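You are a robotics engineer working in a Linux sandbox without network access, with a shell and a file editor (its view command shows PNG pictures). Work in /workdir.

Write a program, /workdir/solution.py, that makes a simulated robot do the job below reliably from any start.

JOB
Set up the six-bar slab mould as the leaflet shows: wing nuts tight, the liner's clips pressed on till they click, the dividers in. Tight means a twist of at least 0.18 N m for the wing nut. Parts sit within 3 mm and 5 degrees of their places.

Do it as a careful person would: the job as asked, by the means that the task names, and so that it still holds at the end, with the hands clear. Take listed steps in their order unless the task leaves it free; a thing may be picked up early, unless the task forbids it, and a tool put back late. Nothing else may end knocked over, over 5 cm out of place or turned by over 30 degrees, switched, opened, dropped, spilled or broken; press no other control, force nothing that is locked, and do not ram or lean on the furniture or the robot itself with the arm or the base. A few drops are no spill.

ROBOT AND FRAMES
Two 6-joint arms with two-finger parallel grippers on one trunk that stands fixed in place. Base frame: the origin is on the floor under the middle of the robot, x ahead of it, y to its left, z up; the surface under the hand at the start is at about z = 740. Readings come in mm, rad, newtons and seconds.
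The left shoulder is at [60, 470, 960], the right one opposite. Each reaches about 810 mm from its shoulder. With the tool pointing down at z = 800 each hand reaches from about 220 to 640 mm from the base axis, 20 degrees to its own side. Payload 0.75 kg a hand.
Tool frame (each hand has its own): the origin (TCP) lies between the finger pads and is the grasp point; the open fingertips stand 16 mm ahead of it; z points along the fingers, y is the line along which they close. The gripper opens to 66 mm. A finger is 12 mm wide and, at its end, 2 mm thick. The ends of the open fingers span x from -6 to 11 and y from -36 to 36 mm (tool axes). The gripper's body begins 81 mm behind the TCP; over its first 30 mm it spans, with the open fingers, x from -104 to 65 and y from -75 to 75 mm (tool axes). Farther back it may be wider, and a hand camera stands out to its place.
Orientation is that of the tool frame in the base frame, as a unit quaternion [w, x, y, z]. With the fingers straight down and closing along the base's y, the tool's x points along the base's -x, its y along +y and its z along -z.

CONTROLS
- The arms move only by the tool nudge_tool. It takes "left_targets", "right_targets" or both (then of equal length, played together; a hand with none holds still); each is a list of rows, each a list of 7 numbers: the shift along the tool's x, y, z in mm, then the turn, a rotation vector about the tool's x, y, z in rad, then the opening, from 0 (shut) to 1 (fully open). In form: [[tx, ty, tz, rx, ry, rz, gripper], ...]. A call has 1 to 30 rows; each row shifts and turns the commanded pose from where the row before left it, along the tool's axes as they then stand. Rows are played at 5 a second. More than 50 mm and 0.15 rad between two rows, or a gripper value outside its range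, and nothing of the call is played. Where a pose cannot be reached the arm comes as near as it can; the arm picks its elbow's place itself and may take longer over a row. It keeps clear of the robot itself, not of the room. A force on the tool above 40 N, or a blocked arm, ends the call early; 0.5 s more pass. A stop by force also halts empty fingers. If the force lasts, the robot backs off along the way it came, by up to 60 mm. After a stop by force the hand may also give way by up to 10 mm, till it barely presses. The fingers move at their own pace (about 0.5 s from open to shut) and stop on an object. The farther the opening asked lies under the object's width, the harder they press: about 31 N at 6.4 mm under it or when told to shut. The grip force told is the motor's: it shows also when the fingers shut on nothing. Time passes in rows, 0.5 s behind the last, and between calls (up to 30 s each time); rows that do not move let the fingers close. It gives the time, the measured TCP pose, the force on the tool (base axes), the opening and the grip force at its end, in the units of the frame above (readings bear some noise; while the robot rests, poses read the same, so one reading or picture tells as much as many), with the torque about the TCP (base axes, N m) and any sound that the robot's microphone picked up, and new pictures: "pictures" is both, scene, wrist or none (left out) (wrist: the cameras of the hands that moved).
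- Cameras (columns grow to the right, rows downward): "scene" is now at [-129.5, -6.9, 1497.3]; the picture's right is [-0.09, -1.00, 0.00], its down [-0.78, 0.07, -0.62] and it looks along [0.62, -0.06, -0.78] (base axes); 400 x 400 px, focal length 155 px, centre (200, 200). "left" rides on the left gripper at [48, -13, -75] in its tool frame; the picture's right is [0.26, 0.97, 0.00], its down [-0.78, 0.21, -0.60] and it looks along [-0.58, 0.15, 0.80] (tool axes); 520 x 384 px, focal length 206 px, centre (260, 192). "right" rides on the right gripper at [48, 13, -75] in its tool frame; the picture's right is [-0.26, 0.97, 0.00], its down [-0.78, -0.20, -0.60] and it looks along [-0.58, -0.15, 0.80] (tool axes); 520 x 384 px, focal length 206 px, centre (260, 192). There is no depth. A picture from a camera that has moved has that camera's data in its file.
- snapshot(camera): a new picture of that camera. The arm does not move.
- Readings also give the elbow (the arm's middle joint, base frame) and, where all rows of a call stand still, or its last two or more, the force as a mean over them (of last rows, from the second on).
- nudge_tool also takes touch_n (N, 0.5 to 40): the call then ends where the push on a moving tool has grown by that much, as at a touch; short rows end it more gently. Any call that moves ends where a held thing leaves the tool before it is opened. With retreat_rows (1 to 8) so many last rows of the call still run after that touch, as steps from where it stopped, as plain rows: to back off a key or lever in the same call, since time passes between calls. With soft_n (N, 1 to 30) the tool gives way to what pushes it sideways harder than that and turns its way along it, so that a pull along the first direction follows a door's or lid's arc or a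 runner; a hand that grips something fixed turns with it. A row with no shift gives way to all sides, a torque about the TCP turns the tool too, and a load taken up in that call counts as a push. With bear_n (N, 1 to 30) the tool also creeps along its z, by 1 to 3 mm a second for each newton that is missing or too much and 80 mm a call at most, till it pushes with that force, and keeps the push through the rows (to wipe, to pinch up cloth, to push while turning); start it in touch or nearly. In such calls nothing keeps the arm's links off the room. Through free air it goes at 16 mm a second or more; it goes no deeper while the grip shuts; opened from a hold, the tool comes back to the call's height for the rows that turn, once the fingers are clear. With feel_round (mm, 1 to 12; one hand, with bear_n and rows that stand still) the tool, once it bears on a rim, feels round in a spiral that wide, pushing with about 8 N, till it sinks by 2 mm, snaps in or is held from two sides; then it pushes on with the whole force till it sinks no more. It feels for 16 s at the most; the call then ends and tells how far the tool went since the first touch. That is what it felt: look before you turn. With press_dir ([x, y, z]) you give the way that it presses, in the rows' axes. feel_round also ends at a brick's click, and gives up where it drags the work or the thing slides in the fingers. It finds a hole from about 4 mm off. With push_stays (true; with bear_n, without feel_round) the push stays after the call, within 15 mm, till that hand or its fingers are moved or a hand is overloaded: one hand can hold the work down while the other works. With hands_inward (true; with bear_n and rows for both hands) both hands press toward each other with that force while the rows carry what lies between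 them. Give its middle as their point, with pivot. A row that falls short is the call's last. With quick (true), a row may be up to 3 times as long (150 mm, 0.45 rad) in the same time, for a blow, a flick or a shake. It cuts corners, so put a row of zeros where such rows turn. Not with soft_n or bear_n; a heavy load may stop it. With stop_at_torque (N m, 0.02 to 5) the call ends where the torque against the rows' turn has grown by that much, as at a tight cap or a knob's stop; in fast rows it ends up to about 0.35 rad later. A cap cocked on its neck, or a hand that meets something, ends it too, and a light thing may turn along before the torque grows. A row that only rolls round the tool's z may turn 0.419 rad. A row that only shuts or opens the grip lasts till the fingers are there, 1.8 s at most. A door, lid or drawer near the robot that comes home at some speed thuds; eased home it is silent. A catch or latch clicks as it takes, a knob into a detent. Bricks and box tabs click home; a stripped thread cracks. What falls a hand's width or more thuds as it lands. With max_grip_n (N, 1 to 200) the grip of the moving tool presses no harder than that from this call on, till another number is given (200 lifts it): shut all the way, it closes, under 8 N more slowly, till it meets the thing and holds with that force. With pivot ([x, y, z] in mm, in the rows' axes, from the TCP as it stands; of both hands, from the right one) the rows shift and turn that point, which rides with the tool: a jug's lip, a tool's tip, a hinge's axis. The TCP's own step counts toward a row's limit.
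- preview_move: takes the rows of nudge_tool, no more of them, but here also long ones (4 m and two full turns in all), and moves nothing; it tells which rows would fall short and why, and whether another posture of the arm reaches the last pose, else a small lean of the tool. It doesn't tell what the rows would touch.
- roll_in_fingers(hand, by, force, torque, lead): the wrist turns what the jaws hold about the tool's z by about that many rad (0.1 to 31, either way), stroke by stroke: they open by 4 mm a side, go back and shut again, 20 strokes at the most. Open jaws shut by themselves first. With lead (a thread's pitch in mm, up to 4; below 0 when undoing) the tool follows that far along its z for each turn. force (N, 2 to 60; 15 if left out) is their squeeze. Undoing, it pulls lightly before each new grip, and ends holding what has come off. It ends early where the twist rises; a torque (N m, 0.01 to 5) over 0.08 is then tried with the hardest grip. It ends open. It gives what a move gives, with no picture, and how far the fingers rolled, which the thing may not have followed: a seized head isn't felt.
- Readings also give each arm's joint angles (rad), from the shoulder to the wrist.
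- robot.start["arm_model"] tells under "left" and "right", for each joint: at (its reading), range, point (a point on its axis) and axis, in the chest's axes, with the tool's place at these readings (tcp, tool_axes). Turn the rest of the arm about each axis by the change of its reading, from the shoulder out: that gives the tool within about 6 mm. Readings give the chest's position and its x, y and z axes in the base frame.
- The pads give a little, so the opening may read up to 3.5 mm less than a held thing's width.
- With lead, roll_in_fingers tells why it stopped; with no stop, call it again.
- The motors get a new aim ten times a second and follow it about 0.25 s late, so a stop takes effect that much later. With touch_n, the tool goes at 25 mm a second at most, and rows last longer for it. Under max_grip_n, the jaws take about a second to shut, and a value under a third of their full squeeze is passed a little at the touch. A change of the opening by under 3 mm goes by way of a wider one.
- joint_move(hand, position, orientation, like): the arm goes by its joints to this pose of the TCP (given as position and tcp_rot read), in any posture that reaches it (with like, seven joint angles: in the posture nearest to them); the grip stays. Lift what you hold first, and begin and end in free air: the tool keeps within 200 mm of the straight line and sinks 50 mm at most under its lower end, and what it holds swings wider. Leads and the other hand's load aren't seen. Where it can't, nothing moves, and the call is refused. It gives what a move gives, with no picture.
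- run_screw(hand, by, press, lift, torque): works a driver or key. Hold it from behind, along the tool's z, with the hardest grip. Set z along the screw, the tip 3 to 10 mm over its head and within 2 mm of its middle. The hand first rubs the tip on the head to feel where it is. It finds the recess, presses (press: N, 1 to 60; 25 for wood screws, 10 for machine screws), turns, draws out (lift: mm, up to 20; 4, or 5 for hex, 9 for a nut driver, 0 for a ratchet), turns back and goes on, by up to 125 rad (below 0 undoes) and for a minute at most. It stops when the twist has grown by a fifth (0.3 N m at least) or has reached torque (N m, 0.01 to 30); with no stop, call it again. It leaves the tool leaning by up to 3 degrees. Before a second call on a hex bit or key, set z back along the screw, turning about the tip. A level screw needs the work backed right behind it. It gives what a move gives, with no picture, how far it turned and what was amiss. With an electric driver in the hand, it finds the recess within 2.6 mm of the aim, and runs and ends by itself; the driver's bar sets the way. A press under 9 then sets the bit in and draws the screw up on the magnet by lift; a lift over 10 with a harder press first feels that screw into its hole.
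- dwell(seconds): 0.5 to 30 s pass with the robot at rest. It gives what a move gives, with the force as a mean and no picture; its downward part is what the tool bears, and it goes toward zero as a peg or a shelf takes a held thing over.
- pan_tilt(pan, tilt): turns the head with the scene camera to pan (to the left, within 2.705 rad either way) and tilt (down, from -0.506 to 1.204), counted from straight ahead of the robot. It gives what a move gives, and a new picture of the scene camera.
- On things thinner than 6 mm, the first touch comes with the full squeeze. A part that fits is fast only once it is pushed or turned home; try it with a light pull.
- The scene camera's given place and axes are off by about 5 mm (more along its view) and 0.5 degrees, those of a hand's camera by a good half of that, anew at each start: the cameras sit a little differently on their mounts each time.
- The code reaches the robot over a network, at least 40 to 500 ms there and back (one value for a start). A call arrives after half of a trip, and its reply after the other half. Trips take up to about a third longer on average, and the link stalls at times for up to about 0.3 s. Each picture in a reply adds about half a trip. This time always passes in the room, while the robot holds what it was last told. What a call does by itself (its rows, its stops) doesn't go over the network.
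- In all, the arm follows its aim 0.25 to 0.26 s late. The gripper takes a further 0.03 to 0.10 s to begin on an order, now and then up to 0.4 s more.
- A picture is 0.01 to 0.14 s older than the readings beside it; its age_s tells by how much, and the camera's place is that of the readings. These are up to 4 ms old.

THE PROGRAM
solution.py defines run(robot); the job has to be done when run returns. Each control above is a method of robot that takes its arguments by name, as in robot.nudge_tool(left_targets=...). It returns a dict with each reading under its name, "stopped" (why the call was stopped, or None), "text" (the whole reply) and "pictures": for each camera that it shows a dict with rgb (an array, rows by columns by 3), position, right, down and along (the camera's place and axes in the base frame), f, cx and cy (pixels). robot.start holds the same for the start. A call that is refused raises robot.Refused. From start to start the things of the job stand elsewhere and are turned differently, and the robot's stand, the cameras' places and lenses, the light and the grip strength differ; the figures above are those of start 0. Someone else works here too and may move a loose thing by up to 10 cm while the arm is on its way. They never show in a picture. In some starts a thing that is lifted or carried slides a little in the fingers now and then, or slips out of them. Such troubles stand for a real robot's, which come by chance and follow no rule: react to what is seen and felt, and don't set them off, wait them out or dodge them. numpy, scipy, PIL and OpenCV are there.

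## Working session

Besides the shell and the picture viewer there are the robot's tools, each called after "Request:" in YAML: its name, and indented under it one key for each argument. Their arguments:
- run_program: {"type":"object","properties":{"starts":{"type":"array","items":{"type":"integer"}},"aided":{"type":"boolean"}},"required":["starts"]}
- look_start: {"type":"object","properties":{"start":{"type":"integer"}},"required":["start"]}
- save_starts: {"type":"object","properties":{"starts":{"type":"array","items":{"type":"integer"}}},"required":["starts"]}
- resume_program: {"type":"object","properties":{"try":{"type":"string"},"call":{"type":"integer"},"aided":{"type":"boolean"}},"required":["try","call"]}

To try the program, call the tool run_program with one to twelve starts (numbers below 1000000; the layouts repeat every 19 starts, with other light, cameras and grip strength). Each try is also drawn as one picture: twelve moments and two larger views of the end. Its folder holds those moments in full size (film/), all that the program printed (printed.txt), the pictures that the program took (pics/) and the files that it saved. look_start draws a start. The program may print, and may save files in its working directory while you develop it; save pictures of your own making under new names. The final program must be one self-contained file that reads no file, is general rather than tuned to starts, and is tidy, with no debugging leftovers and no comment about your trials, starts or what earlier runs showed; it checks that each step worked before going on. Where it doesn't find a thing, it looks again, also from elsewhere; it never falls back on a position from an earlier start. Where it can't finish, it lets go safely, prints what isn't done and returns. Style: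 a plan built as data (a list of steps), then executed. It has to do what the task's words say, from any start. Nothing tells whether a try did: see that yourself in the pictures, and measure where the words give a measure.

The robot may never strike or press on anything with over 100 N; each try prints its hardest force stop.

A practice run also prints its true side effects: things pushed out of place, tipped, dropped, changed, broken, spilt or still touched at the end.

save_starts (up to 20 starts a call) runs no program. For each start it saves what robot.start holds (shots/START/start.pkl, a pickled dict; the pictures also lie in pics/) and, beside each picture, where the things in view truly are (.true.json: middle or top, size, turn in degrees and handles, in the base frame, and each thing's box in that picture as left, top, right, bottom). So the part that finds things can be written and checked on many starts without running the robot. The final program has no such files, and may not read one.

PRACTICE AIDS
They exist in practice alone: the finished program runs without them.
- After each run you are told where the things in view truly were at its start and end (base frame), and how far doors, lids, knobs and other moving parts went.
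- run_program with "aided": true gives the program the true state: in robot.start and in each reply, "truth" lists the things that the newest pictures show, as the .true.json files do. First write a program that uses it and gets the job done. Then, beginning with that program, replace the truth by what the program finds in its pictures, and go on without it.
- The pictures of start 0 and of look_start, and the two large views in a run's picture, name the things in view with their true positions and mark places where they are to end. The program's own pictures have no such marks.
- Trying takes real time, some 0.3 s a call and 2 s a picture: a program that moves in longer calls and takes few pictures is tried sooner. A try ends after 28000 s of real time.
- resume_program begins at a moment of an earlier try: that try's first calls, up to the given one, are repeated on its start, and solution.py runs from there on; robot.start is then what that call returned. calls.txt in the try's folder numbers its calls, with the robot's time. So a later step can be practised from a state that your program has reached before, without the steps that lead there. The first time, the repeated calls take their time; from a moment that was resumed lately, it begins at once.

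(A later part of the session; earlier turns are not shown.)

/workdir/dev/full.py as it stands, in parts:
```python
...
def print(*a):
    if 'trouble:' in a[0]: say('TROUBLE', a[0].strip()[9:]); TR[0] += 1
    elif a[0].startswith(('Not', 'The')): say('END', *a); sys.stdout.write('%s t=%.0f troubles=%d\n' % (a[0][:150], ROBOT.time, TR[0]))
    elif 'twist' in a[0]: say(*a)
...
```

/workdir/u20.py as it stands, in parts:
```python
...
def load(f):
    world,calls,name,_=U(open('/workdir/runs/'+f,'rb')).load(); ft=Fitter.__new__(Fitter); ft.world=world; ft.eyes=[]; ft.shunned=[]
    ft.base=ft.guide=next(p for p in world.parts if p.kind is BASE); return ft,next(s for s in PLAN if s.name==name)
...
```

Request:
run_program:
  starts: [200,209,212,213,223,224]

```text
start 200: the program ran to its end; ended at 2784 s after 1159 calls; force stops 0; side effects: none; picture: runs/057_start200/film.png
truly, at the start (base frame, mm): long wall middle [532.0, 215.0, 780.0], turned 0.0 degrees; end wall middle [602.0, 330.0, 780.0], turned 0.0 degrees; long wall middle [532.0, 270.0, 780.0], turned 0.0 degrees; end wall middle [602.0, 390.0, 780.0], turned 0.0 degrees; small liner middle [597.0, -315.0, 780.0], turned -105.0 degrees; long divider middle [497.0, -280.0, 780.0], turned -90.0 degrees; short divider middle [452.0, -280.0, 780.0], turned -90.0 degrees; short divider middle [407.0, -280.0, 780.0], turned -90.0 degrees; wing nut middle [479.0, 403.0, 758.0], turned 84.0 degrees; wing nut middle [428.0, 469.0, 746.0], turned -176.0 degrees; liner clip middle [399.0, -83.0, 763.0], turned -38.0 degrees; liner clip middle [356.0, -147.0, 754.0], turned -96.0 degrees; liner clip middle [415.0, -163.0, 763.0], turned 92.0 degrees; liner clip middle [355.0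, -284.0, 754.0], turned 107.0 degrees; slab mould board middle [532.0, 20.0, 755.0], turned -90.0 degrees; mould base middle [572.0, 20.0, 791.0], turned -90.0 degrees
truly, at the end (base frame, mm): long wall middle [645.0, 17.0, 794.0], turned -90.0 degrees; end wall middle [571.0, 119.0, 794.0], turned 0.0 degrees; long wall middle [497.0, 17.0, 794.0], turned -90.0 degrees; end wall middle [572.0, -85.0, 794.0], turned 0.0 degrees; small liner middle [570.0, 18.0, 794.0], turned -90.0 degrees; long divider middle [570.0, 18.0, 795.0], turned -90.0 degrees; short divider middle [570.0, -13.0, 795.0], turned 180.0 degrees; short divider middle [571.0, 48.0, 795.0], turned -180.0 degrees; wing nut middle [646.0, -110.0, 835.0], turned -168.0 degrees; wing nut middle [498.0, -111.0, 835.0], turned 7.0 degrees; liner clip middle [499.0, -44.0, 824.0], turned 91.0 degrees; liner clip middle [642.0, -43.0, 824.0], turned -90.0 degrees; liner clip middle [499.0, 80.0, 824.0], turned -90.0 degrees; liner clip middle [642.0, 81.0, 824.0], turned 91.0 degrees
    0 s  find the parts
   78 s  put on the far long wall
  194 s  put on the near long wall
  233 s  put in the right end wall
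         trouble: the end wall does not go in
  375 s  put in the right end wall
  394 s  put in the left end wall
  432 s  start the near left wing nut
  474 s  tighten the near left wing nut
         it is down, and the twist on it has read 0.54 N m
  622 s  start the near right wing nut
  696 s  tighten the near right wing nut
         it is down, and the twist on it has read 0.54 N m
  848 s  start the far left wing nut
  890 s  tighten the far left wing nut
         it is down, and the twist on it has read 0.46 N m
 1394 s  start the far right wing nut
         trouble: the fingers missed the wing nut
 1417 s  start the far right wing nut
         trouble: no wing nut can be brought to its place
 1546 s  start the far right wing nut
         trouble: the wing nut slipped out of the fingers
 1586 s  start the far right wing nut
         trouble: the wing nut slipped out of the fingers
 1624 s  start the far right wing nut
 1703 s  tighten the far right wing nut
         it is down, and the twist on it has read 0.24 N m
 2220 s  put in the liner
 2256 s  press on the far right clip
 2352 s  press on the far left clip
 2458 s  press on the near right clip
 2510 s  press on the near left clip
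 2583 s  put in the long divider
 2628 s  put in the left short divider
 2696 s  put in the right short divider
 2752 s  check the mould
The mould is set up.

start 209: the program ran to its end; ended at 1966 s after 861 calls; force stops 0; side effects: none; picture: runs/057_start209/film.png
truly, at the start (base frame, mm): long wall middle [482.0, 115.0, 780.0], turned 0.0 degrees; end wall middle [552.0, 230.0, 780.0], turned 0.0 degrees; long wall middle [603.0, 361.0, 771.0], turned 172.0 degrees; end wall middle [552.0, 290.0, 780.0], turned 0.0 degrees; small liner middle [584.0, -451.0, 780.0], turned -159.0 degrees; long divider middle [447.0, -380.0, 780.0], turned -90.0 degrees; short divider middle [402.0, -380.0, 780.0], turned -90.0 degrees; short divider middle [357.0, -380.0, 780.0], turned -90.0 degrees; wing nut middle [295.0, 356.0, 749.0], turned 29.0 degrees; wing nut middle [692.0, 262.0, 749.0], turned -133.0 degrees; wing nut middle [399.0, 381.0, 749.0], turned -94.0 degrees; wing nut middle [292.0, 166.0, 749.0], turned -96.0 degrees; liner clip middle [335.0, 257.0, 763.0], turned -168.0 degrees; liner clip middle [312.0, 72.0, 759.0], turned 20.0 degrees; liner clip middle [339.0, -275.0, 759.0], turned 85.0 degrees; liner clip middle [346.0, -212.0, 763.0], turned 142.0 degrees
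truly, at the end (base frame, mm): long wall middle [450.0, -81.0, 794.0], turned -91.0 degrees; end wall middle [526.0, 20.0, 794.0], turned -1.0 degrees; long wall middle [598.0, -82.0, 794.0], turned 89.0 degrees; end wall middle [523.0, -183.0, 794.0], turned -1.0 degrees; small liner middle [525.0, -82.0, 794.0], turned -91.0 degrees; long divider middle [525.0, -81.0, 795.0], turned 90.0 degrees; short divider middle [526.0, -52.0, 795.0], turned -1.0 degrees; short divider middle [525.0, -111.0, 795.0], turned -1.0 degrees; wing nut middle [600.0, 45.0, 835.0], turned 119.0 degrees; wing nut middle [597.0, -211.0, 835.0], turned 158.0 degrees; wing nut middle [452.0, 47.0, 835.0], turned 114.0 degrees; wing nut middle [449.0, -209.0, 835.0], turned -72.0 degrees; liner clip middle [454.0, -19.0, 824.0], turned 90.0 degrees; liner clip middle [597.0, -21.0, 824.0], turned -91.0 degrees; liner clip middle [596.0, -145.0, 824.0], turned -90.0 degrees; liner clip middle [453.0, -143.0, 824.0], turned 89.0 degrees
    0 s  find the parts
   73 s  put on the far long wall
  148 s  put on the near long wall
  186 s  put in the right end wall
  259 s  put in the left end wall
  292 s  start the near left wing nut
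  330 s  tighten the near left wing nut
         it is down, and the twist on it has read 0.55 N m
  476 s  start the near right wing nut
  525 s  tighten the near right wing nut
         it is down, and the twist on it has read 0.59 N m
  665 s  start the far left wing nut
  697 s  tighten the far left wing nut
         it is down, and the twist on it has read 0.47 N m
 1246 s  start the far right wing nut
 1337 s  tighten the far right wing nut
         it is down, and the twist on it has read 0.56 N m
 1577 s  put in the liner
 1610 s  press on the far right clip
 1657 s  press on the far left clip
 1704 s  press on the near right clip
 1730 s  press on the near left clip
 1790 s  put in the long divider
 1844 s  put in the left short divider
 1888 s  put in the right short divider
 1942 s  check the mould
The mould is set up.

start 212: the program ran to its end; ended at 2715 s after 1300 calls; force stops 0; side effects: none; picture: runs/057_start212/film.png
truly, at the start (base frame, mm): long wall middle [532.0, 165.0, 780.0], turned 0.0 degrees; end wall middle [602.0, 280.0, 780.0], turned 0.0 degrees; long wall middle [653.0, 446.0, 754.0], turned -171.0 degrees; end wall middle [602.0, 340.0, 780.0], turned 0.0 degrees; small liner middle [618.0, -415.0, 780.0], turned 96.0 degrees; long divider middle [497.0, -330.0, 780.0], turned -90.0 degrees; short divider middle [452.0, -330.0, 780.0], turned -90.0 degrees; short divider middle [407.0, -330.0, 780.0], turned -90.0 degrees; wing nut middle [457.0, 315.0, 758.0], turned -119.0 degrees; wing nut middle [569.0, 308.0, 758.0], turned 6.0 degrees; wing nut middle [408.0, 347.0, 758.0], turned -41.0 degrees; wing nut middle [397.0, 95.0, 758.0], turned -157.0 degrees; liner clip middle [480.0, 222.0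, 763.0], turned -135.0 degrees; liner clip middle [358.0, 41.0, 754.0], turned -174.0 degrees; liner clip middle [417.0, -107.0, 763.0], turned -41.0 degrees; liner clip middle [364.0, -246.0, 759.0], turned 64.0 degrees
truly, at the end (base frame, mm): long wall middle [648.0, -31.0, 794.0], turned -91.0 degrees; end wall middle [575.0, 71.0, 794.0], turned 0.0 degrees; long wall middle [499.0, -31.0, 794.0], turned 90.0 degrees; end wall middle [573.0, -133.0, 794.0], turned 180.0 degrees; small liner middle [574.0, -30.0, 794.0], turned 90.0 degrees; long divider middle [574.0, -29.0, 795.0], turned -90.0 degrees; short divider middle [453.0, -331.0, 780.0], turned -90.0 degrees; short divider middle [573.0, 0.0, 796.0], turned -12.0 degrees; wing nut middle [647.0, -160.0, 835.0], turned 177.0 degrees; wing nut middle [648.0, 96.0, 835.0], turned 129.0 degrees; wing nut middle [499.0, -160.0, 835.0], turned 140.0 degrees; liner clip middle [646.0, 32.0, 824.0], turned -89.0 degrees; liner clip middle [645.0, -92.0, 824.0], turned 90.0 degrees; liner clip middle [503.0, 32.0, 824.0], turned -90.0 degrees; liner clip middle [502.0, -92.0, 824.0], turned -90.0 degrees
    0 s  find the parts
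   71 s  put on the far long wall
  147 s  put on the near long wall
  213 s  put in the right end wall
  276 s  put in the left end wall
  307 s  start the near left wing nut
  341 s  tighten the near left wing nut
         it is down, and the twist on it has read 0.57 N m
  479 s  start the near right wing nut
  517 s  tighten the near right wing nut
         it is down, and the twist on it has read 0.52 N m
  650 s  start the far left wing nut
  684 s  tighten the far left wing nut
         it is down, and the twist on it has read 0.41 N m
 1137 s  start the far right wing nut
 1196 s  tighten the far right wing nut
         it is down, and the twist on it has read 0.49 N m
 1634 s  put in the liner
 1666 s  press on the far right clip
         trouble: the clip is not where it was
 1687 s  press on the far right clip
 1753 s  press on the far left clip
         trouble: the left arm cannot reach a pose
 1834 s  press on the far left clip
 1881 s  press on the near right clip
 1936 s  press on the near left clip
 1977 s  put in the long divider
         trouble: the long divider does not go in
 2060 s  put in the long divider
         trouble: the long divider does not go in
 2122 s  put in the long divider
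 2171 s  put in the left short divider
         trouble: the short divider does not go all the way down
 2253 s  put in the left short divider
         trouble: no short divider can be brought to its place
 2317 s  put in the left short divider
         trouble: no short divider can be brought to its place
 2385 s  put in the left short divider
         trouble: no short divider can be brought to its place
 2451 s  put in the left short divider
         trouble: no short divider can be brought to its place
 2518 s  put in the left short divider
         trouble: no short divider can be brought to its place
 2583 s  put in the left short divider
         trouble: no short divider can be brought to its place
 2648 s  put in the left short divider
         trouble: no short divider can be brought to its place
Not done: put in the left short divider, put in the right short divider, check the mould.

start 213: the program ran to its end; ended at 1537 s after 707 calls; force stops 0; side effects: none; picture: runs/057_start213/film.png
truly, at the start (base frame, mm): long wall middle [432.0, 165.0, 780.0], turned 0.0 degrees; end wall middle [502.0, 280.0, 780.0], turned 0.0 degrees; long wall middle [374.0, 241.0, 780.0], turned 3.0 degrees; end wall middle [502.0, 340.0, 780.0], turned 0.0 degrees; small liner middle [576.0, -370.0, 780.0], turned -175.0 degrees; long divider middle [397.0, -330.0, 780.0], turned -90.0 degrees; short divider middle [352.0, -330.0, 780.0], turned -90.0 degrees; short divider middle [307.0, -330.0, 780.0], turned -90.0 degrees; wing nut middle [485.0, 494.0, 749.0], turned 100.0 degrees; wing nut middle [363.0, 388.0, 758.0], turned 30.0 degrees; liner clip middle [314.0, -128.0, 763.0], turned 177.0 degrees; liner clip middle [267.0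, -11.0, 759.0], turned 165.0 degrees; liner clip middle [262.0, 80.0, 754.0], turned -1.0 degrees; liner clip middle [261.0, -297.0, 754.0], turned -5.0 degrees; slab mould board middle [432.0, -30.0, 755.0], turned -90.0 degrees; mould base middle [472.0, -30.0, 791.0], turned -90.0 degrees
truly, at the end (base frame, mm): long wall middle [397.0, -29.0, 794.0], turned -91.0 degrees; end wall middle [472.0, 71.0, 794.0], turned 179.0 degrees; long wall middle [546.0, -32.0, 794.0], turned 90.0 degrees; end wall middle [470.0, -132.0, 794.0], turned -1.0 degrees; small liner middle [471.0, -30.0, 794.0], turned 90.0 degrees; long divider middle [471.0, -30.0, 795.0], turned 89.0 degrees; short divider middle [472.0, -60.0, 795.0], turned 0.0 degrees; short divider middle [472.0, 0.0, 796.0], turned 0.0 degrees; wing nut middle [399.0, 98.0, 835.0], turned -87.0 degrees; wing nut middle [397.0, -158.0, 835.0], turned 97.0 degrees; wing nut middle [545.0, -159.0, 835.0], turned -174.0 degrees; liner clip middle [542.0, -92.0, 824.0], turned -91.0 degrees; liner clip middle [543.0, 32.0, 824.0], turned -91.0 degrees; liner clip middle [400.0, 33.0, 824.0], turned 89.0 degrees; liner clip middle [399.0, -91.0, 824.0], turned 89.0 degrees
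    0 s  find the parts
   70 s  put on the far long wall
  146 s  put on the near long wall
  186 s  put in the right end wall
  251 s  put in the left end wall
  281 s  start the near left wing nut
  319 s  tighten the near left wing nut
         it is down, and the twist on it has read 0.54 N m
  456 s  start the near right wing nut
  491 s  tighten the near right wing nut
         it is down, and the twist on it has read 0.55 N m
  626 s  start the far left wing nut
  661 s  tighten the far left wing nut
         it is down, and the twist on it has read 0.51 N m
  891 s  start the far right wing nut
  954 s  tighten the far right wing nut
         it is down, and the twist on it has read 0.51 N m
 1096 s  put in the liner
 1137 s  press on the far right clip
 1190 s  press on the far left clip
 1238 s  press on the near right clip
 1338 s  press on the near left clip
 1378 s  put in the long divider
 1428 s  put in the left short divider
 1462 s  put in the right short divider
 1500 s  check the mould
The mould is set up.

start 223: the program ran to its end; ended at 1927 s after 812 calls; force stops 0; side effects: none; picture: runs/057_start223/film.png
truly, at the start (base frame, mm): long wall middle [482.0, 165.0, 780.0], turned 0.0 degrees; end wall middle [552.0, 280.0, 780.0], turned 0.0 degrees; long wall middle [482.0, 220.0, 780.0], turned 0.0 degrees; end wall middle [552.0, 340.0, 780.0], turned 0.0 degrees; small liner middle [583.0, -362.0, 780.0], turned 146.0 degrees; long divider middle [447.0, -330.0, 780.0], turned -90.0 degrees; short divider middle [402.0, -330.0, 780.0], turned -90.0 degrees; short divider middle [357.0, -330.0, 780.0], turned -90.0 degrees; wing nut middle [296.0, 293.0, 749.0], turned 42.0 degrees; wing nut middle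 [361.0, 303.0, 758.0], turned 169.0 degrees; wing nut middle [393.0, 55.0, 758.0], turned -165.0 degrees; wing nut middle [481.0, 390.0, 758.0], turned 17.0 degrees; liner clip middle [320.0, 66.0, 759.0], turned 104.0 degrees; liner clip middle [299.0, -151.0, 754.0], turned -154.0 degrees; liner clip middle [363.0, -205.0, 763.0], turned 92.0 degrees; liner clip middle [366.0, -63.0, 763.0], turned -151.0 degrees
truly, at the end (base frame, mm): long wall middle [449.0, -30.0, 794.0], turned -90.0 degrees; end wall middle [524.0, 72.0, 794.0], turned 0.0 degrees; long wall middle [598.0, -30.0, 794.0], turned 90.0 degrees; end wall middle [523.0, -132.0, 794.0], turned 0.0 degrees; small liner middle [523.0, -29.0, 794.0], turned 90.0 degrees; long divider middle [524.0, -28.0, 795.0], turned 90.0 degrees; short divider middle [523.0, -59.0, 795.0], turned 0.0 degrees; short divider middle [523.0, 1.0, 796.0], turned 0.0 degrees; wing nut middle [597.0, -159.0, 835.0], turned -16.0 degrees; wing nut middle [449.0, -159.0, 835.0], turned -177.0 degrees; wing nut middle [449.0, 97.0, 835.0], turned -23.0 degrees; liner clip middle [595.0, 33.0, 824.0], turned -91.0 degrees; liner clip middle [594.0, -91.0, 824.0], turned 90.0 degrees; liner clip middle [451.0, -91.0, 824.0], turned 90.0 degrees; liner clip middle [452.0, 33.0, 824.0], turned -91.0 degrees
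    0 s  find the parts
   80 s  put on the far long wall
  160 s  put on the near long wall
  202 s  put in the right end wall
  268 s  put in the left end wall
  319 s  start the near left wing nut
  360 s  tighten the near left wing nut
         it is down, and the twist on it has read 0.60 N m
  515 s  start the near right wing nut
  557 s  tighten the near right wing nut
         it is down, and the twist on it has read 0.53 N m
  701 s  start the far left wing nut
  740 s  tighten the far left wing nut
         it is down, and the twist on it has read 0.50 N m
 1133 s  start the far right wing nut
 1202 s  tighten the far right wing nut
         it is down, and the twist on it has read 0.75 N m
 1500 s  put in the liner
 1539 s  press on the far right clip
 1594 s  press on the far left clip
 1640 s  press on the near right clip
 1694 s  press on the near left clip
 1724 s  put in the long divider
 1768 s  put in the left short divider
 1816 s  put in the right short divider
 1864 s  check the mould
The mould is set up.

start 224: the program ran to its end; ended at 1696 s after 760 calls; force stops 0; side effects: none; picture: runs/057_start224/film.png
truly, at the start (base frame, mm): long wall middle [432.0, 265.0, 780.0], turned 0.0 degrees; end wall middle [502.0, 380.0, 780.0], turned 0.0 degrees; long wall middle [432.0, 320.0, 780.0], turned 0.0 degrees; end wall middle [502.0, 440.0, 780.0], turned 0.0 degrees; small liner middle [525.0, -317.0, 780.0], turned 147.0 degrees; long divider middle [397.0, -230.0, 780.0], turned -90.0 degrees; short divider middle [352.0, -230.0, 780.0], turned -90.0 degrees; short divider middle [307.0, -230.0, 780.0], turned -90.0 degrees; wing nut middle [267.0, 173.0, 749.0], turned 143.0 degrees; wing nut middle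 [575.0, 519.0, 749.0], turned 54.0 degrees; wing nut middle [449.0, 567.0, 749.0], turned -176.0 degrees; wing nut middle [326.0, 185.0, 758.0], turned 115.0 degrees; liner clip middle [380.0, 460.0, 763.0], turned -104.0 degrees; liner clip middle [554.0, -136.0, 763.0], turned 142.0 degrees; liner clip middle [317.0, 35.0, 763.0], turned 90.0 degrees; liner clip middle [496.0, -150.0, 763.0], turned -21.0 degrees
truly, at the end (base frame, mm): long wall middle [547.0, 68.0, 794.0], turned 90.0 degrees; end wall middle [474.0, 170.0, 794.0], turned -1.0 degrees; long wall middle [399.0, 69.0, 794.0], turned -90.0 degrees; end wall middle [473.0, -33.0, 794.0], turned 180.0 degrees; small liner middle [473.0, 69.0, 794.0], turned 90.0 degrees; long divider middle [473.0, 70.0, 795.0], turned 90.0 degrees; short divider middle [473.0, 39.0, 795.0], turned 0.0 degrees; short divider middle [473.0, 100.0, 795.0], turned 0.0 degrees; wing nut middle [546.0, -59.0, 835.0], turned 4.0 degrees; liner clip middle [544.0, 6.0, 824.0], turned -91.0 degrees; liner clip middle [402.0, 131.0, 824.0], turned 90.0 degrees; liner clip middle [545.0, 130.0, 824.0], turned 89.0 degrees; liner clip middle [401.0, 7.0, 824.0], turned -89.0 degrees
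    0 s  find the parts
   74 s  put on the far long wall
  149 s  put on the near long wall
  188 s  put in the right end wall
  226 s  put in the left end wall
  262 s  start the near left wing nut
  302 s  tighten the near left wing nut
         it is down, and the twist on it has read 0.58 N m
  446 s  start the near right wing nut
  481 s  tighten the near right wing nut
         it is down, and the twist on it has read 0.55 N m
  625 s  start the far left wing nut
  664 s  tighten the far left wing nut
         it is down, and the twist on it has read 0.55 N m
  806 s  start the far right wing nut
  869 s  tighten the far right wing nut
         it is down, and the twist on it has read 0.69 N m
 1211 s  put in the liner
         trouble: the liner slipped out of the fingers
 1237 s  put in the liner
 1275 s  press on the far right clip
 1321 s  press on the far left clip
 1362 s  press on the near right clip
 1462 s  press on the near left clip
 1534 s  put in the long divider
 1582 s  put in the left short divider
 1626 s  put in the right short divider
 1662 s  check the mould
The mould is set up.
```

```bash
cd /workdir && awk '$2>2165 && $2<2270' runs/057_start212/calls.txt | cut -c1-60 | tr '\n' ';'; ls runs/057_start212/pics | awk -F_ '$1>1120 && $1<1200' | grep png | tr '\n' ' '; cat mont.py
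```

```text
1098 2167.5 s nudge_tool;1099 2168.5 s nudge_tool;1100 2169.8 s nudge_tool;1101 2171.0 s nudge_tool;1102 2171.2 s snapshot;1103 2172.7 s snapshot;1104 2178.2 s nudge_tool;1105 2179.7 s nudge_tool;1106 2181.9 s nudge_tool;1107 2183.3 s nudge_tool;1108 2184.7 s nudge_tool;1109 2188.3 s nudge_tool;1110 2192.0 s nudge_tool;1111 2195.5 s nudge_tool;1112 2196.9 s nudge_tool;1113 2197.3 s snapshot;1114 2199.3 s nudge_tool;1115 2199.4 s snapshot;1116 2199.8 s snapshot;1117 2201.6 s nudge_tool;1118 2201.7 s snapshot;1119 2202.2 s snapshot;1120 2204.0 s nudge_tool;1121 2205.1 s nudge_tool;1122 2206.3 s nudge_tool;1123 2207.5 s nudge_tool;1124 2207.6 s snapshot;1125 2209.2 s snapshot;1126 2213.8 s nudge_tool;1127 2220.0 s nudge_tool;1128 2223.3 s nudge_tool;1129 2228.4 s nudge_tool;1130 2231.4 s nudge_tool;1131 2233.0 s nudge_tool;1132 2234.4 s nudge_tool;1133 2235.7 s nudge_tool;1134 2235.8 s snapshot;1135 2237.7 s nudge_tool;1136 2240.3 s nudge_tool;1137 2241.9 s nudge_tool;1138 2243.3 s nudge_tool;1139 2244.5 s nudge_tool;1140 2244.6 s snapshot;1141 2246.5 s nudge_tool;1142 2249.1 s nudge_tool;1143 2250.7 s nudge_tool;1144 2252.2 s nudge_tool;1145 2253.4 s nudge_tool;1146 2253.5 s snapshot;1147 2258.7 s nudge_tool;1148 2260.9 s nudge_tool;1149 2265.3 s nudge_tool;1150 2268.1 s nudge_tool;1121_left.png 1122_right.png 1123_left.png 1125_right.png 1126_left.png 1128_right.png 1129_left.png 1130_right.png 1131_left.png 1133_right.png 1134_left.png 1136_right.png 1137_left.png 1141_right.png 1142_left.png 1143_left.png 1148_left.png 1149_left.png 1151_right.png 1152_left.png 1153_right.png 1154_left.png 1155_right.png 1157_left.png 1158_right.png 1160_left.png 1161_right.png 1163_left.png 1164_right.png 1169_left.png 1170_right.png 1171_right.png 1172_right.png 1175_right.png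 1177_right.png 1178_left.png 1179_right.png 1180_left.png 1182_right.png 1183_left.png 1185_right.png 1186_left.png 1191_right.png 1192_left.png 1193_left.png 1195_left.png 1196_left.png import sys,cv2,numpy as np
def mont(files,out,cols=2,scale=1.8,flip=True):
    ims=[]
    for f in files:
        im=cv2.imread(f) if isinstance(f,str) else f
        if flip and im.shape[1]==520: im=im[::-1,::-1].copy()
        im=cv2.resize(im,None,fx=scale,fy=scale,interpolation=cv2.INTER_CUBIC)
        if isinstance(f,str): cv2.putText(im,f.split('/')[-1],(5,18),0,0.6,(0,255,255),2)
        ims.append(im)
    H=max(i.shape[0] for i in ims);W=max(i.shape[1] for i in ims)
    rows=(len(ims)+cols-1)//cols
    o=np.zeros((rows*H,cols*W,3),np.uint8)
    for k,i in enumerate(ims): o[k//cols*H:k//cols*H+i.shape[0],k%cols*W:k%cols*W+i.shape[1]]=i
    cv2.imwrite(out,o)
if __name__=='__main__':
    mont(sys.argv[4:],sys.argv[1],int(sys.argv[2]),float(sys.argv[3]))
```

View /workdir/runs/057_start212/film.png

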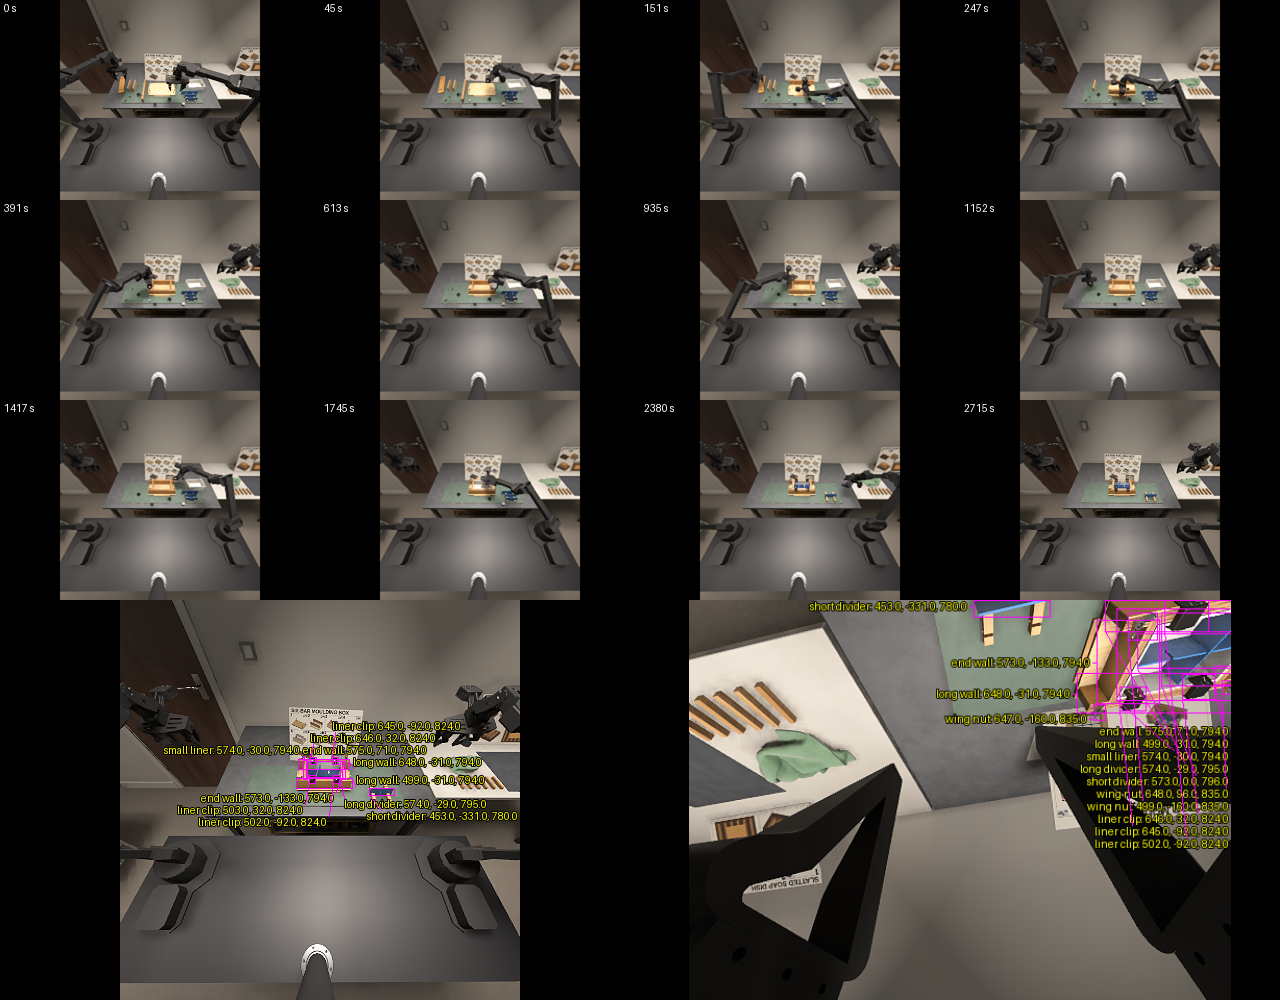

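```bash
cd /workdir && cat runs/057_start212/pics/1121_left.json | cut -c1-600; echo; python3 - <<'E'
import json,glob
fs=sorted(glob.glob('/workdir/runs/057_start212/pics/*.json'),key=lambda f:int(f.split('/')[-1].split('_')[0]))
for f in fs:
    if '.true' in f: continue
    n=int(f.split('/')[-1].split('_')[0])
    if 1085<n<1145:
        j=json.load(open(f)); print(f.split('/')[-1], [round(x) for x in j['position']], end=' | ')
E
```

```text
{"position": [409.8, -25.2, 884.7], "right": [-0.1061, 0.9828, -0.1511], "down": [-0.0031, 0.1517, 0.9884], "along": [0.9944, 0.1053, -0.013], "f": 205.7, "cx": 260.0, "cy": 192.0, "age_s": 0.081}

1086_right.json [590, -97, 966] | 1087_left.json [407, -26, 881] | 1089_right.json [592, -98, 965] | 1090_left.json [407, -26, 880] | 1094_right.json [590, -96, 989] | 1095_left.json [408, -25, 886] | 1096_right.json [590, -97, 971] | 1097_left.json [408, -25, 886] | 1098_right.json [591, -96, 973] | 1099_left.json [408, -25, 886] | 1101_right.json [592, -95, 966] | 1102_left.json [408, -26, 886] | 1104_right.json [592, -96, 965] | 1105_left.json [409, -26, 886] | 1106_right.json [592, -95, 968] | 1107_left.json [409, -25, 886] | 1109_right.json [592, -95, 964] | 1110_left.json [409, -25, 886] | 1112_right.json [593, -92, 966] | 1113_left.json [409, -25, 885] | 1114_right.json [592, -92, 973] | 1115_left.json [410, -25, 885] | 1117_right.json [592, -91, 965] | 1118_left.json [410, -25, 885] | 1120_right.json [591, -90, 966] | 1121_left.json [410, -25, 885] | 1122_right.json [592, -89, 973] | 1123_left.json [410, -25, 885] | 1125_right.json [592, -89, 968] | 1126_left.json [410, -25, 884] | 1128_right.json [592, -88, 965] | 1129_left.json [410, -25, 884] | 1130_right.json [591, -87, 973] | 1131_left.json [410, -25, 884] | 1133_right.json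 [592, -88, 964] | 1134_left.json [410, -25, 884] | 1136_right.json [591, -86, 962] | 1137_left.json [410, -25, 884] | 1141_right.json [453, -155, 1041] | 1142_left.json [441, 10, 1062] | 1143_left.json [439, -4, 1051] | 
```

```bash
cd /workdir && python3 - <<'E'
import json,glob
fs=sorted(glob.glob('/workdir/runs/057_start212/pics/*.json'),key=lambda f:int(f.split('/')[-1].split('_')[0]))
for f in fs:
    n=int(f.split('/')[-1].split('_')[0])
    if 1145<n<1275:
        j=json.load(open(f)); print(f.split('/')[-1][:-5], [round(x) for x in j['position']], end=' | ')
E
```

```text
1148_left [440, -23, 1031] | 1149_left [582, 54, 976] | 1151_right [424, -25, 884] | 1152_left [581, 54, 961] | 1153_right [424, -25, 884] | 1154_left [580, 52, 963] | 1155_right [424, -25, 884] | 1157_left [580, 53, 959] | 1158_right [424, -25, 884] | 1160_left [577, 48, 952] | 1161_right [424, -24, 884] | 1163_left [578, 50, 937] | 1164_right [424, -24, 884] | 1169_left [580, 82, 938] | 1170_right [424, -24, 883] | 1171_right [425, -186, 854] | 1172_right [425, -197, 845] | 1175_right [425, -216, 863] | 1177_right [462, 16, 915] | 1178_left [573, 212, 904] | 1179_right [461, 15, 898] | 1180_left [573, 212, 904] | 1182_right [461, 13, 886] | 1183_left [573, 212, 904] | 1185_right [461, 14, 873] | 1186_left [573, 211, 904] | 1191_right [430, 15, 894] | 1192_left [573, 211, 904] | 1193_left [487, 147, 984] | 1195_left [451, -69, 945] | 1196_left [538, 80, 888] | 1201_left [538, 82, 887] | 1202_left [537, 82, 882] | 1207_left [538, 82, 888] | 1208_left [537, 82, 881] | 1213_left [538, 81, 886] | 1214_left [556, 30, 982] | 1216_left [535, 48, 975] | 1217_left [425, 8, 1032] | 1218_left [403, 180, 982] | 1219_left [382, 228, 1028] | 1220_left [474, 396, 1034] | 1221_left [532, 300, 1033] | 1222_left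 [576, 410, 983] | 1223_left [565, 337, 958] | 1224_left [547, 259, 963] | 1226_right [575, -110, 1022] | 1227_right [515, -148, 977] | 1228_right [370, -69, 975] | 1229_right [379, -223, 1031] | 1230_right [408, -307, 1023] | 1231_right [376, -494, 976] | 1232_right [540, -340, 971] | 1233_right [550, -496, 956] | 1234_right [666, -362, 973] | 1235_right [610, -282, 955] | 1237_left [452, 53, 1002] | 1238_left [455, 91, 980] | 1239_left [369, -10, 982] | 1240_left [407, 174, 986] | 1241_left [378, 272, 1030] | 1242_left [440, 388, 1031] | 1243_left [486, 243, 1026] | 1244_left [655, 399, 1030] | 1245_left [665, 313, 1035] | 1246_left [628, 220, 1033] | 1248_right [526, -112, 1023] | 1249_right [481, -128, 977] | 1250_right [391, -65, 974] | 1251_right [401, -201, 978] | 1252_right [444, -325, 1022] | 1253_right [361, -436, 975] | 1254_right [544, -376, 972] | 1255_right [550, -452, 957] | 1257_right [672, -346, 973] | 1258_right [555, -300, 959] | 1260_left [498, 86, 1002] | 1261_left [499, 84, 981] | 1262_left [448, 39, 983] | 1263_left [428, 192, 983] | 1264_left [391, 232, 1030] | 1265_left [514, 430, 1034] | 1266_left [591, 278, 1031] | 1267_left [620, 465, 1029] | 1268_left [654, 319, 1028] | 1269_left [564, 253, 956] | 1271_right [560, -89, 1023] | 1272_right [500, -108, 976] | 1273_right [412, -136, 977] | 1274_right [472, -203, 1025] | 
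```

```bash
cd /workdir && P=runs/057_start212/pics; python3 mont.py v/m.png 3 1.0 $P/1179_right.png $P/1182_right.png $P/1185_right.png $P/1191_right.png $P/1193_left.png $P/1195_left.png $P/1196_left.png $P/1201_left.png $P/1207_left.png $P/1213_left.png $P/1214_left.png $P/1216_left.png
```

```text
(no output)
```

View /workdir/v/m.png

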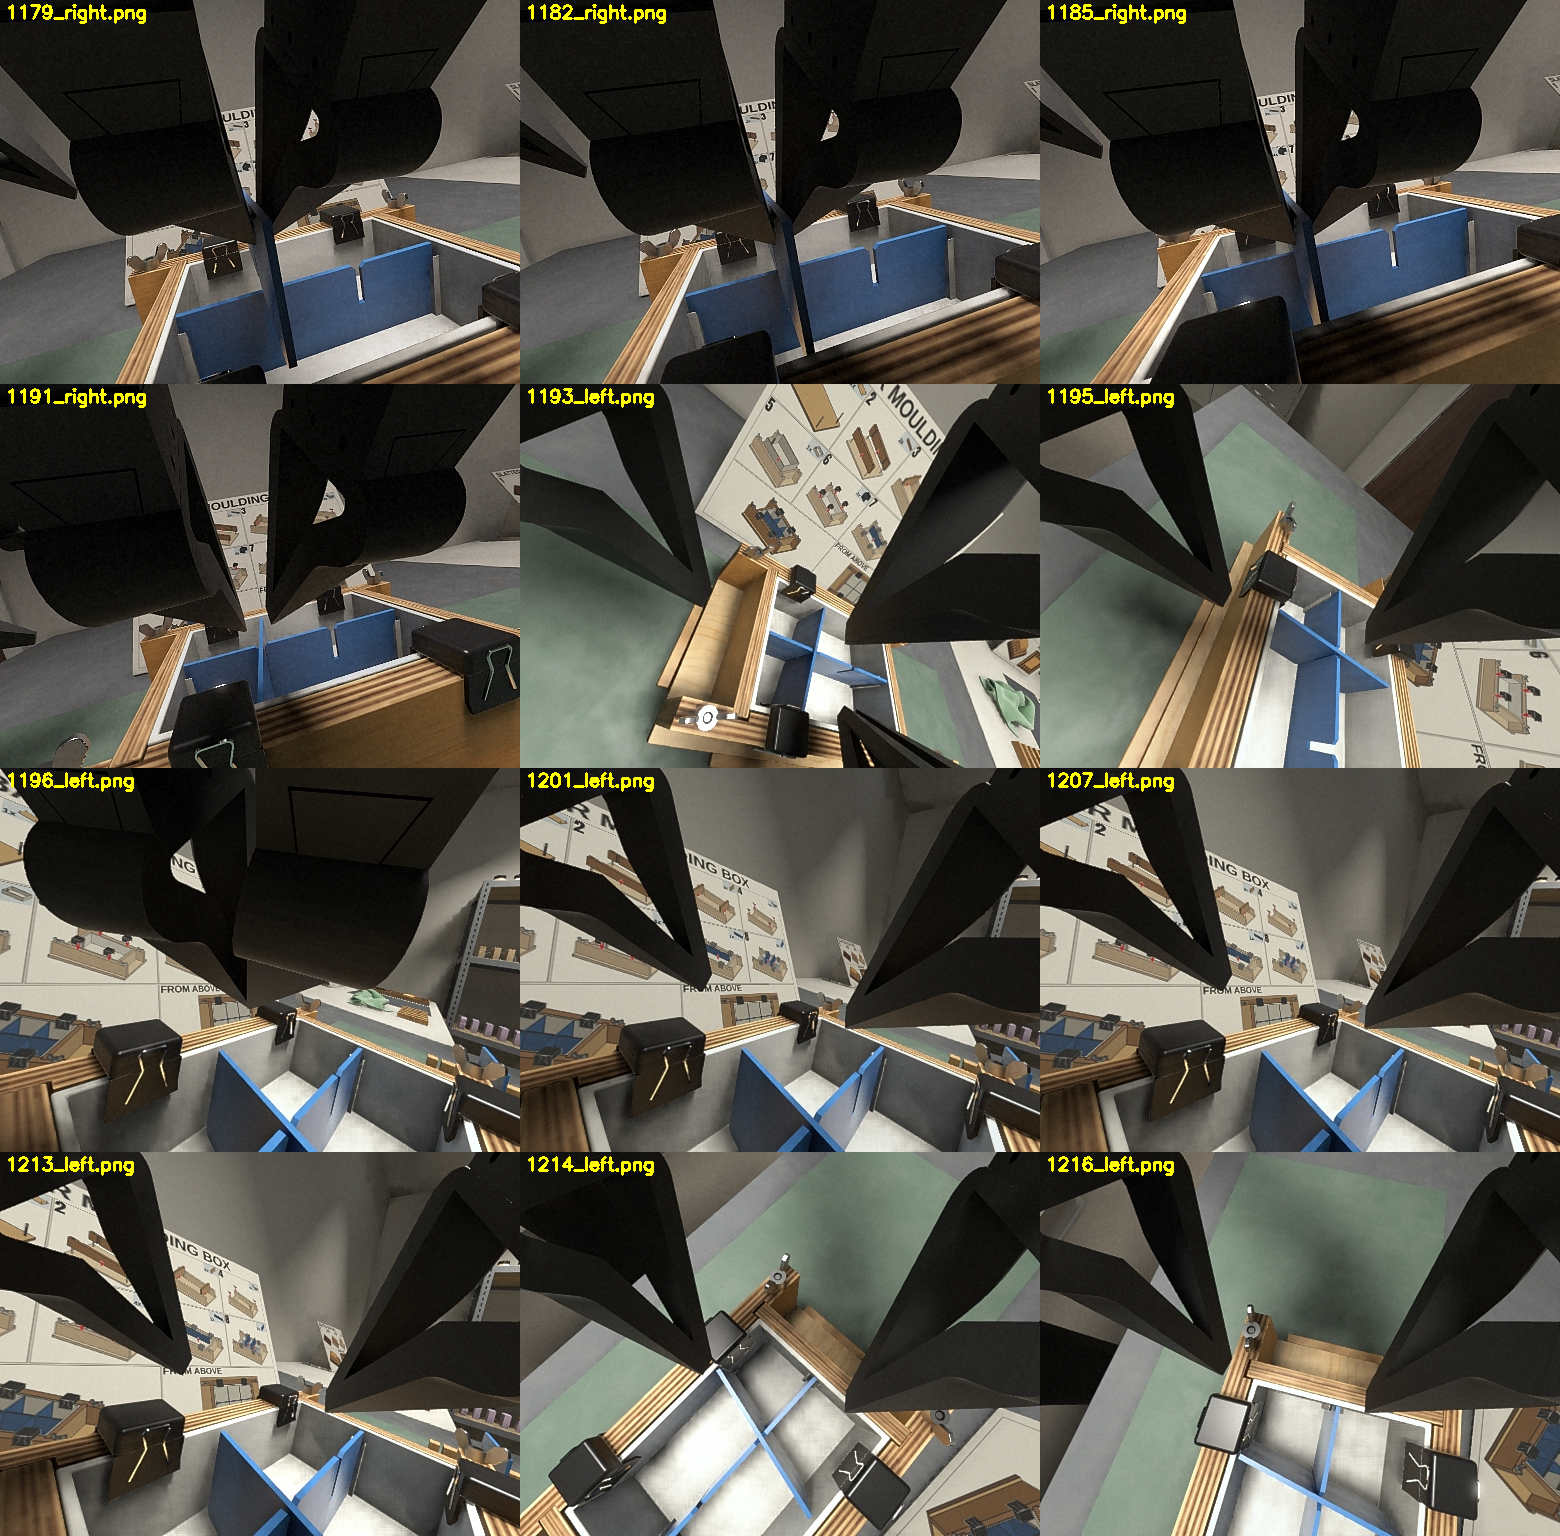

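```bash
cd /workdir && P=runs/057_start212/pics; python3 - <<'E'
import json,glob
for run,lo,hi in (('212',1010,1086),('200',105,205)):
  fs=sorted(glob.glob('/workdir/runs/057_start%s/pics/*.json'%run),key=lambda f:int(f.split('/')[-1].split('_')[0]))
  for f in fs:
    n=int(f.split('/')[-1].split('_')[0])
    if lo<n<hi:
        j=json.load(open(f)); print(f.split('/')[-1][:-9], f[-9], *[round(x) for x in j['position']], end=' | ')
  print()
E
python3 mont.py v/m.png 3 1.0 $P/1086_right.png $P/1087_left.png $P/1089_right.png $P/1090_left.png $P/1101_right.png $P/1102_left.png $P/1136_right.png $P/1137_left.png $P/1152_left.png $P/1153_right.png $P/1160_left.png $P/1161_right.png
```

```text
1011_ l 398 -87 911 | 1012_ l 402 -94 895 | 1015_ l 416 -103 910 | 1016_ l 506 34 965 | 1017_ l 508 39 946 | 1019_ l 508 38 933 | 1035_ l 508 59 963 | 1036_r i 515 -447 926 | 1038_r i 515 -436 915 | 1041_r i 515 -417 936 | 1042_r i 590 -110 986 | 1043_ l 407 -28 887 | 1044_r i 592 -112 968 | 1045_ l 407 -28 886 | 1046_r i 591 -111 968 | 1047_ l 407 -28 886 | 1048_r i 591 -110 971 | 1049_ l 407 -28 886 | 1051_r i 591 -110 964 | 1052_ l 407 -28 885 | 1054_r i 591 -110 962 | 1055_ l 407 -27 884 | 1056_r i 590 -107 967 | 1057_ l 407 -27 884 | 1058_r i 590 -107 971 | 1059_ l 407 -27 883 | 1061_r i 591 -108 961 | 1062_ l 407 -27 883 | 1064_r i 592 -105 964 | 1065_ l 407 -27 883 | 1066_r i 591 -104 970 | 1067_ l 407 -27 882 | 1069_r i 591 -104 963 | 1070_ l 407 -27 882 | 1072_r i 592 -101 965 | 1073_ l 407 -27 882 | 1074_r i 592 -99 973 | 1075_ l 407 -27 881 | 1078_r i 591 -100 965 | 1079_ l 407 -26 881 | 1081_r i 591 -100 964 | 1082_ l 407 -26 881 | 1083_r i 590 -98 969 | 1084_ l 407 -26 881 | 
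106_r i 327 -77 917 | 108_ l 486 106 912 | 109_r i 327 -77 916 | 115_ l 491 126 909 | 116_r i 327 -78 916 | 117_ l 556 376 932 | 118_ l 555 376 908 | 122_ l 554 375 920 | 124_ l 416 4 913 | 131_r i 390 -54 888 | 133_r i 388 -46 873 | 136_r i 387 -32 888 | 137_r i 484 -68 943 | 138_ l 575 168 924 | 140_r i 484 -68 930 | 141_ l 576 167 924 | 142_r i 483 -68 930 | 143_ l 576 167 924 | 145_r i 486 -67 925 | 146_ l 576 167 924 | 148_r i 486 -68 922 | 149_ l 576 166 924 | 151_r i 482 -67 926 | 152_ l 576 166 924 | 154_r i 483 -67 919 | 155_ l 576 166 923 | 157_r i 483 -67 918 | 158_ l 575 166 923 | 159_r i 481 -68 922 | 160_ l 575 166 923 | 162_r i 481 -67 922 | 163_ l 575 166 923 | 165_r i 482 -66 917 | 166_ l 575 165 923 | 168_r i 483 -68 914 | 169_ l 575 165 922 | 170_r i 479 -66 919 | 171_ l 575 165 922 | 172_r i 479 -68 916 | 174_ l 575 165 922 | 175_r i 476 -66 917 | 176_ l 575 165 922 | 178_r i 480 -66 912 | 179_ l 575 165 922 | 181_r i 480 -67 909 | 182_ l 575 165 922 | 183_r i 477 -65 912 | 184_ l 575 165 922 | 186_r i 478 -68 911 | 187_ l 575 165 922 | 188_r i 476 -67 912 | 189_ l 575 165 922 | 191_r i 477 -65 906 | 192_ l 575 165 922 | 194_r i 477 -65 903 | 195_ l 575 165 922 | 197_r i 475 -66 922 | 198_ l 574 120 904 | 200_r i 474 -66 906 | 201_ l 574 120 904 | 203_r i 475 -65 895 | 204_ l 574 120 903 | 
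```

View /workdir/v/m.png

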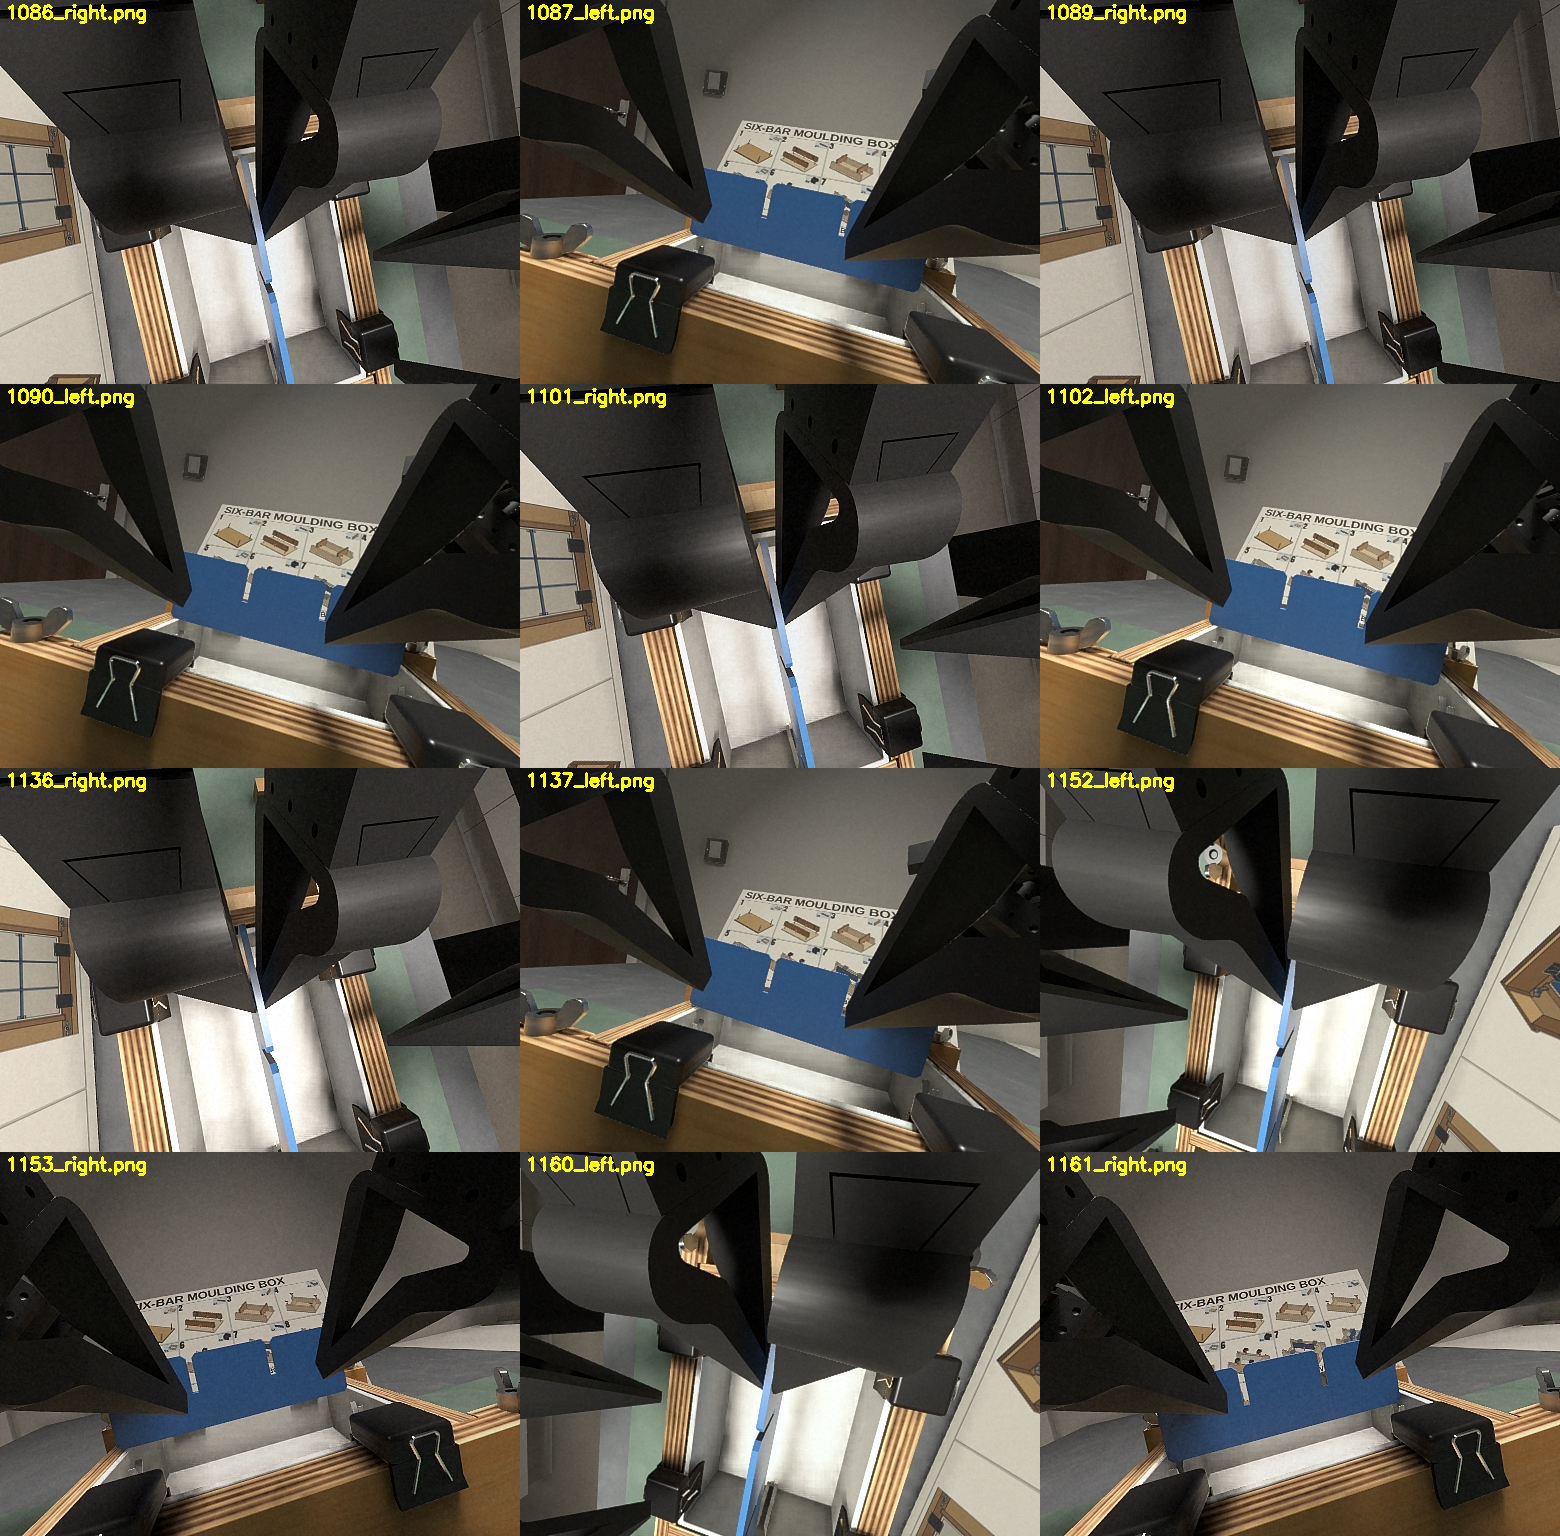

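```bash
cd /workdir && P=runs/057_start200/pics; python3 mont.py v/m.png 3 1.0 $P/140_right.png $P/145_right.png $P/148_right.png $P/141_left.png $P/146_left.png $P/149_left.png $P/162_right.png $P/178_right.png $P/194_right.png $P/163_left.png $P/179_left.png $P/195_left.png
```

```text
(no output)
```

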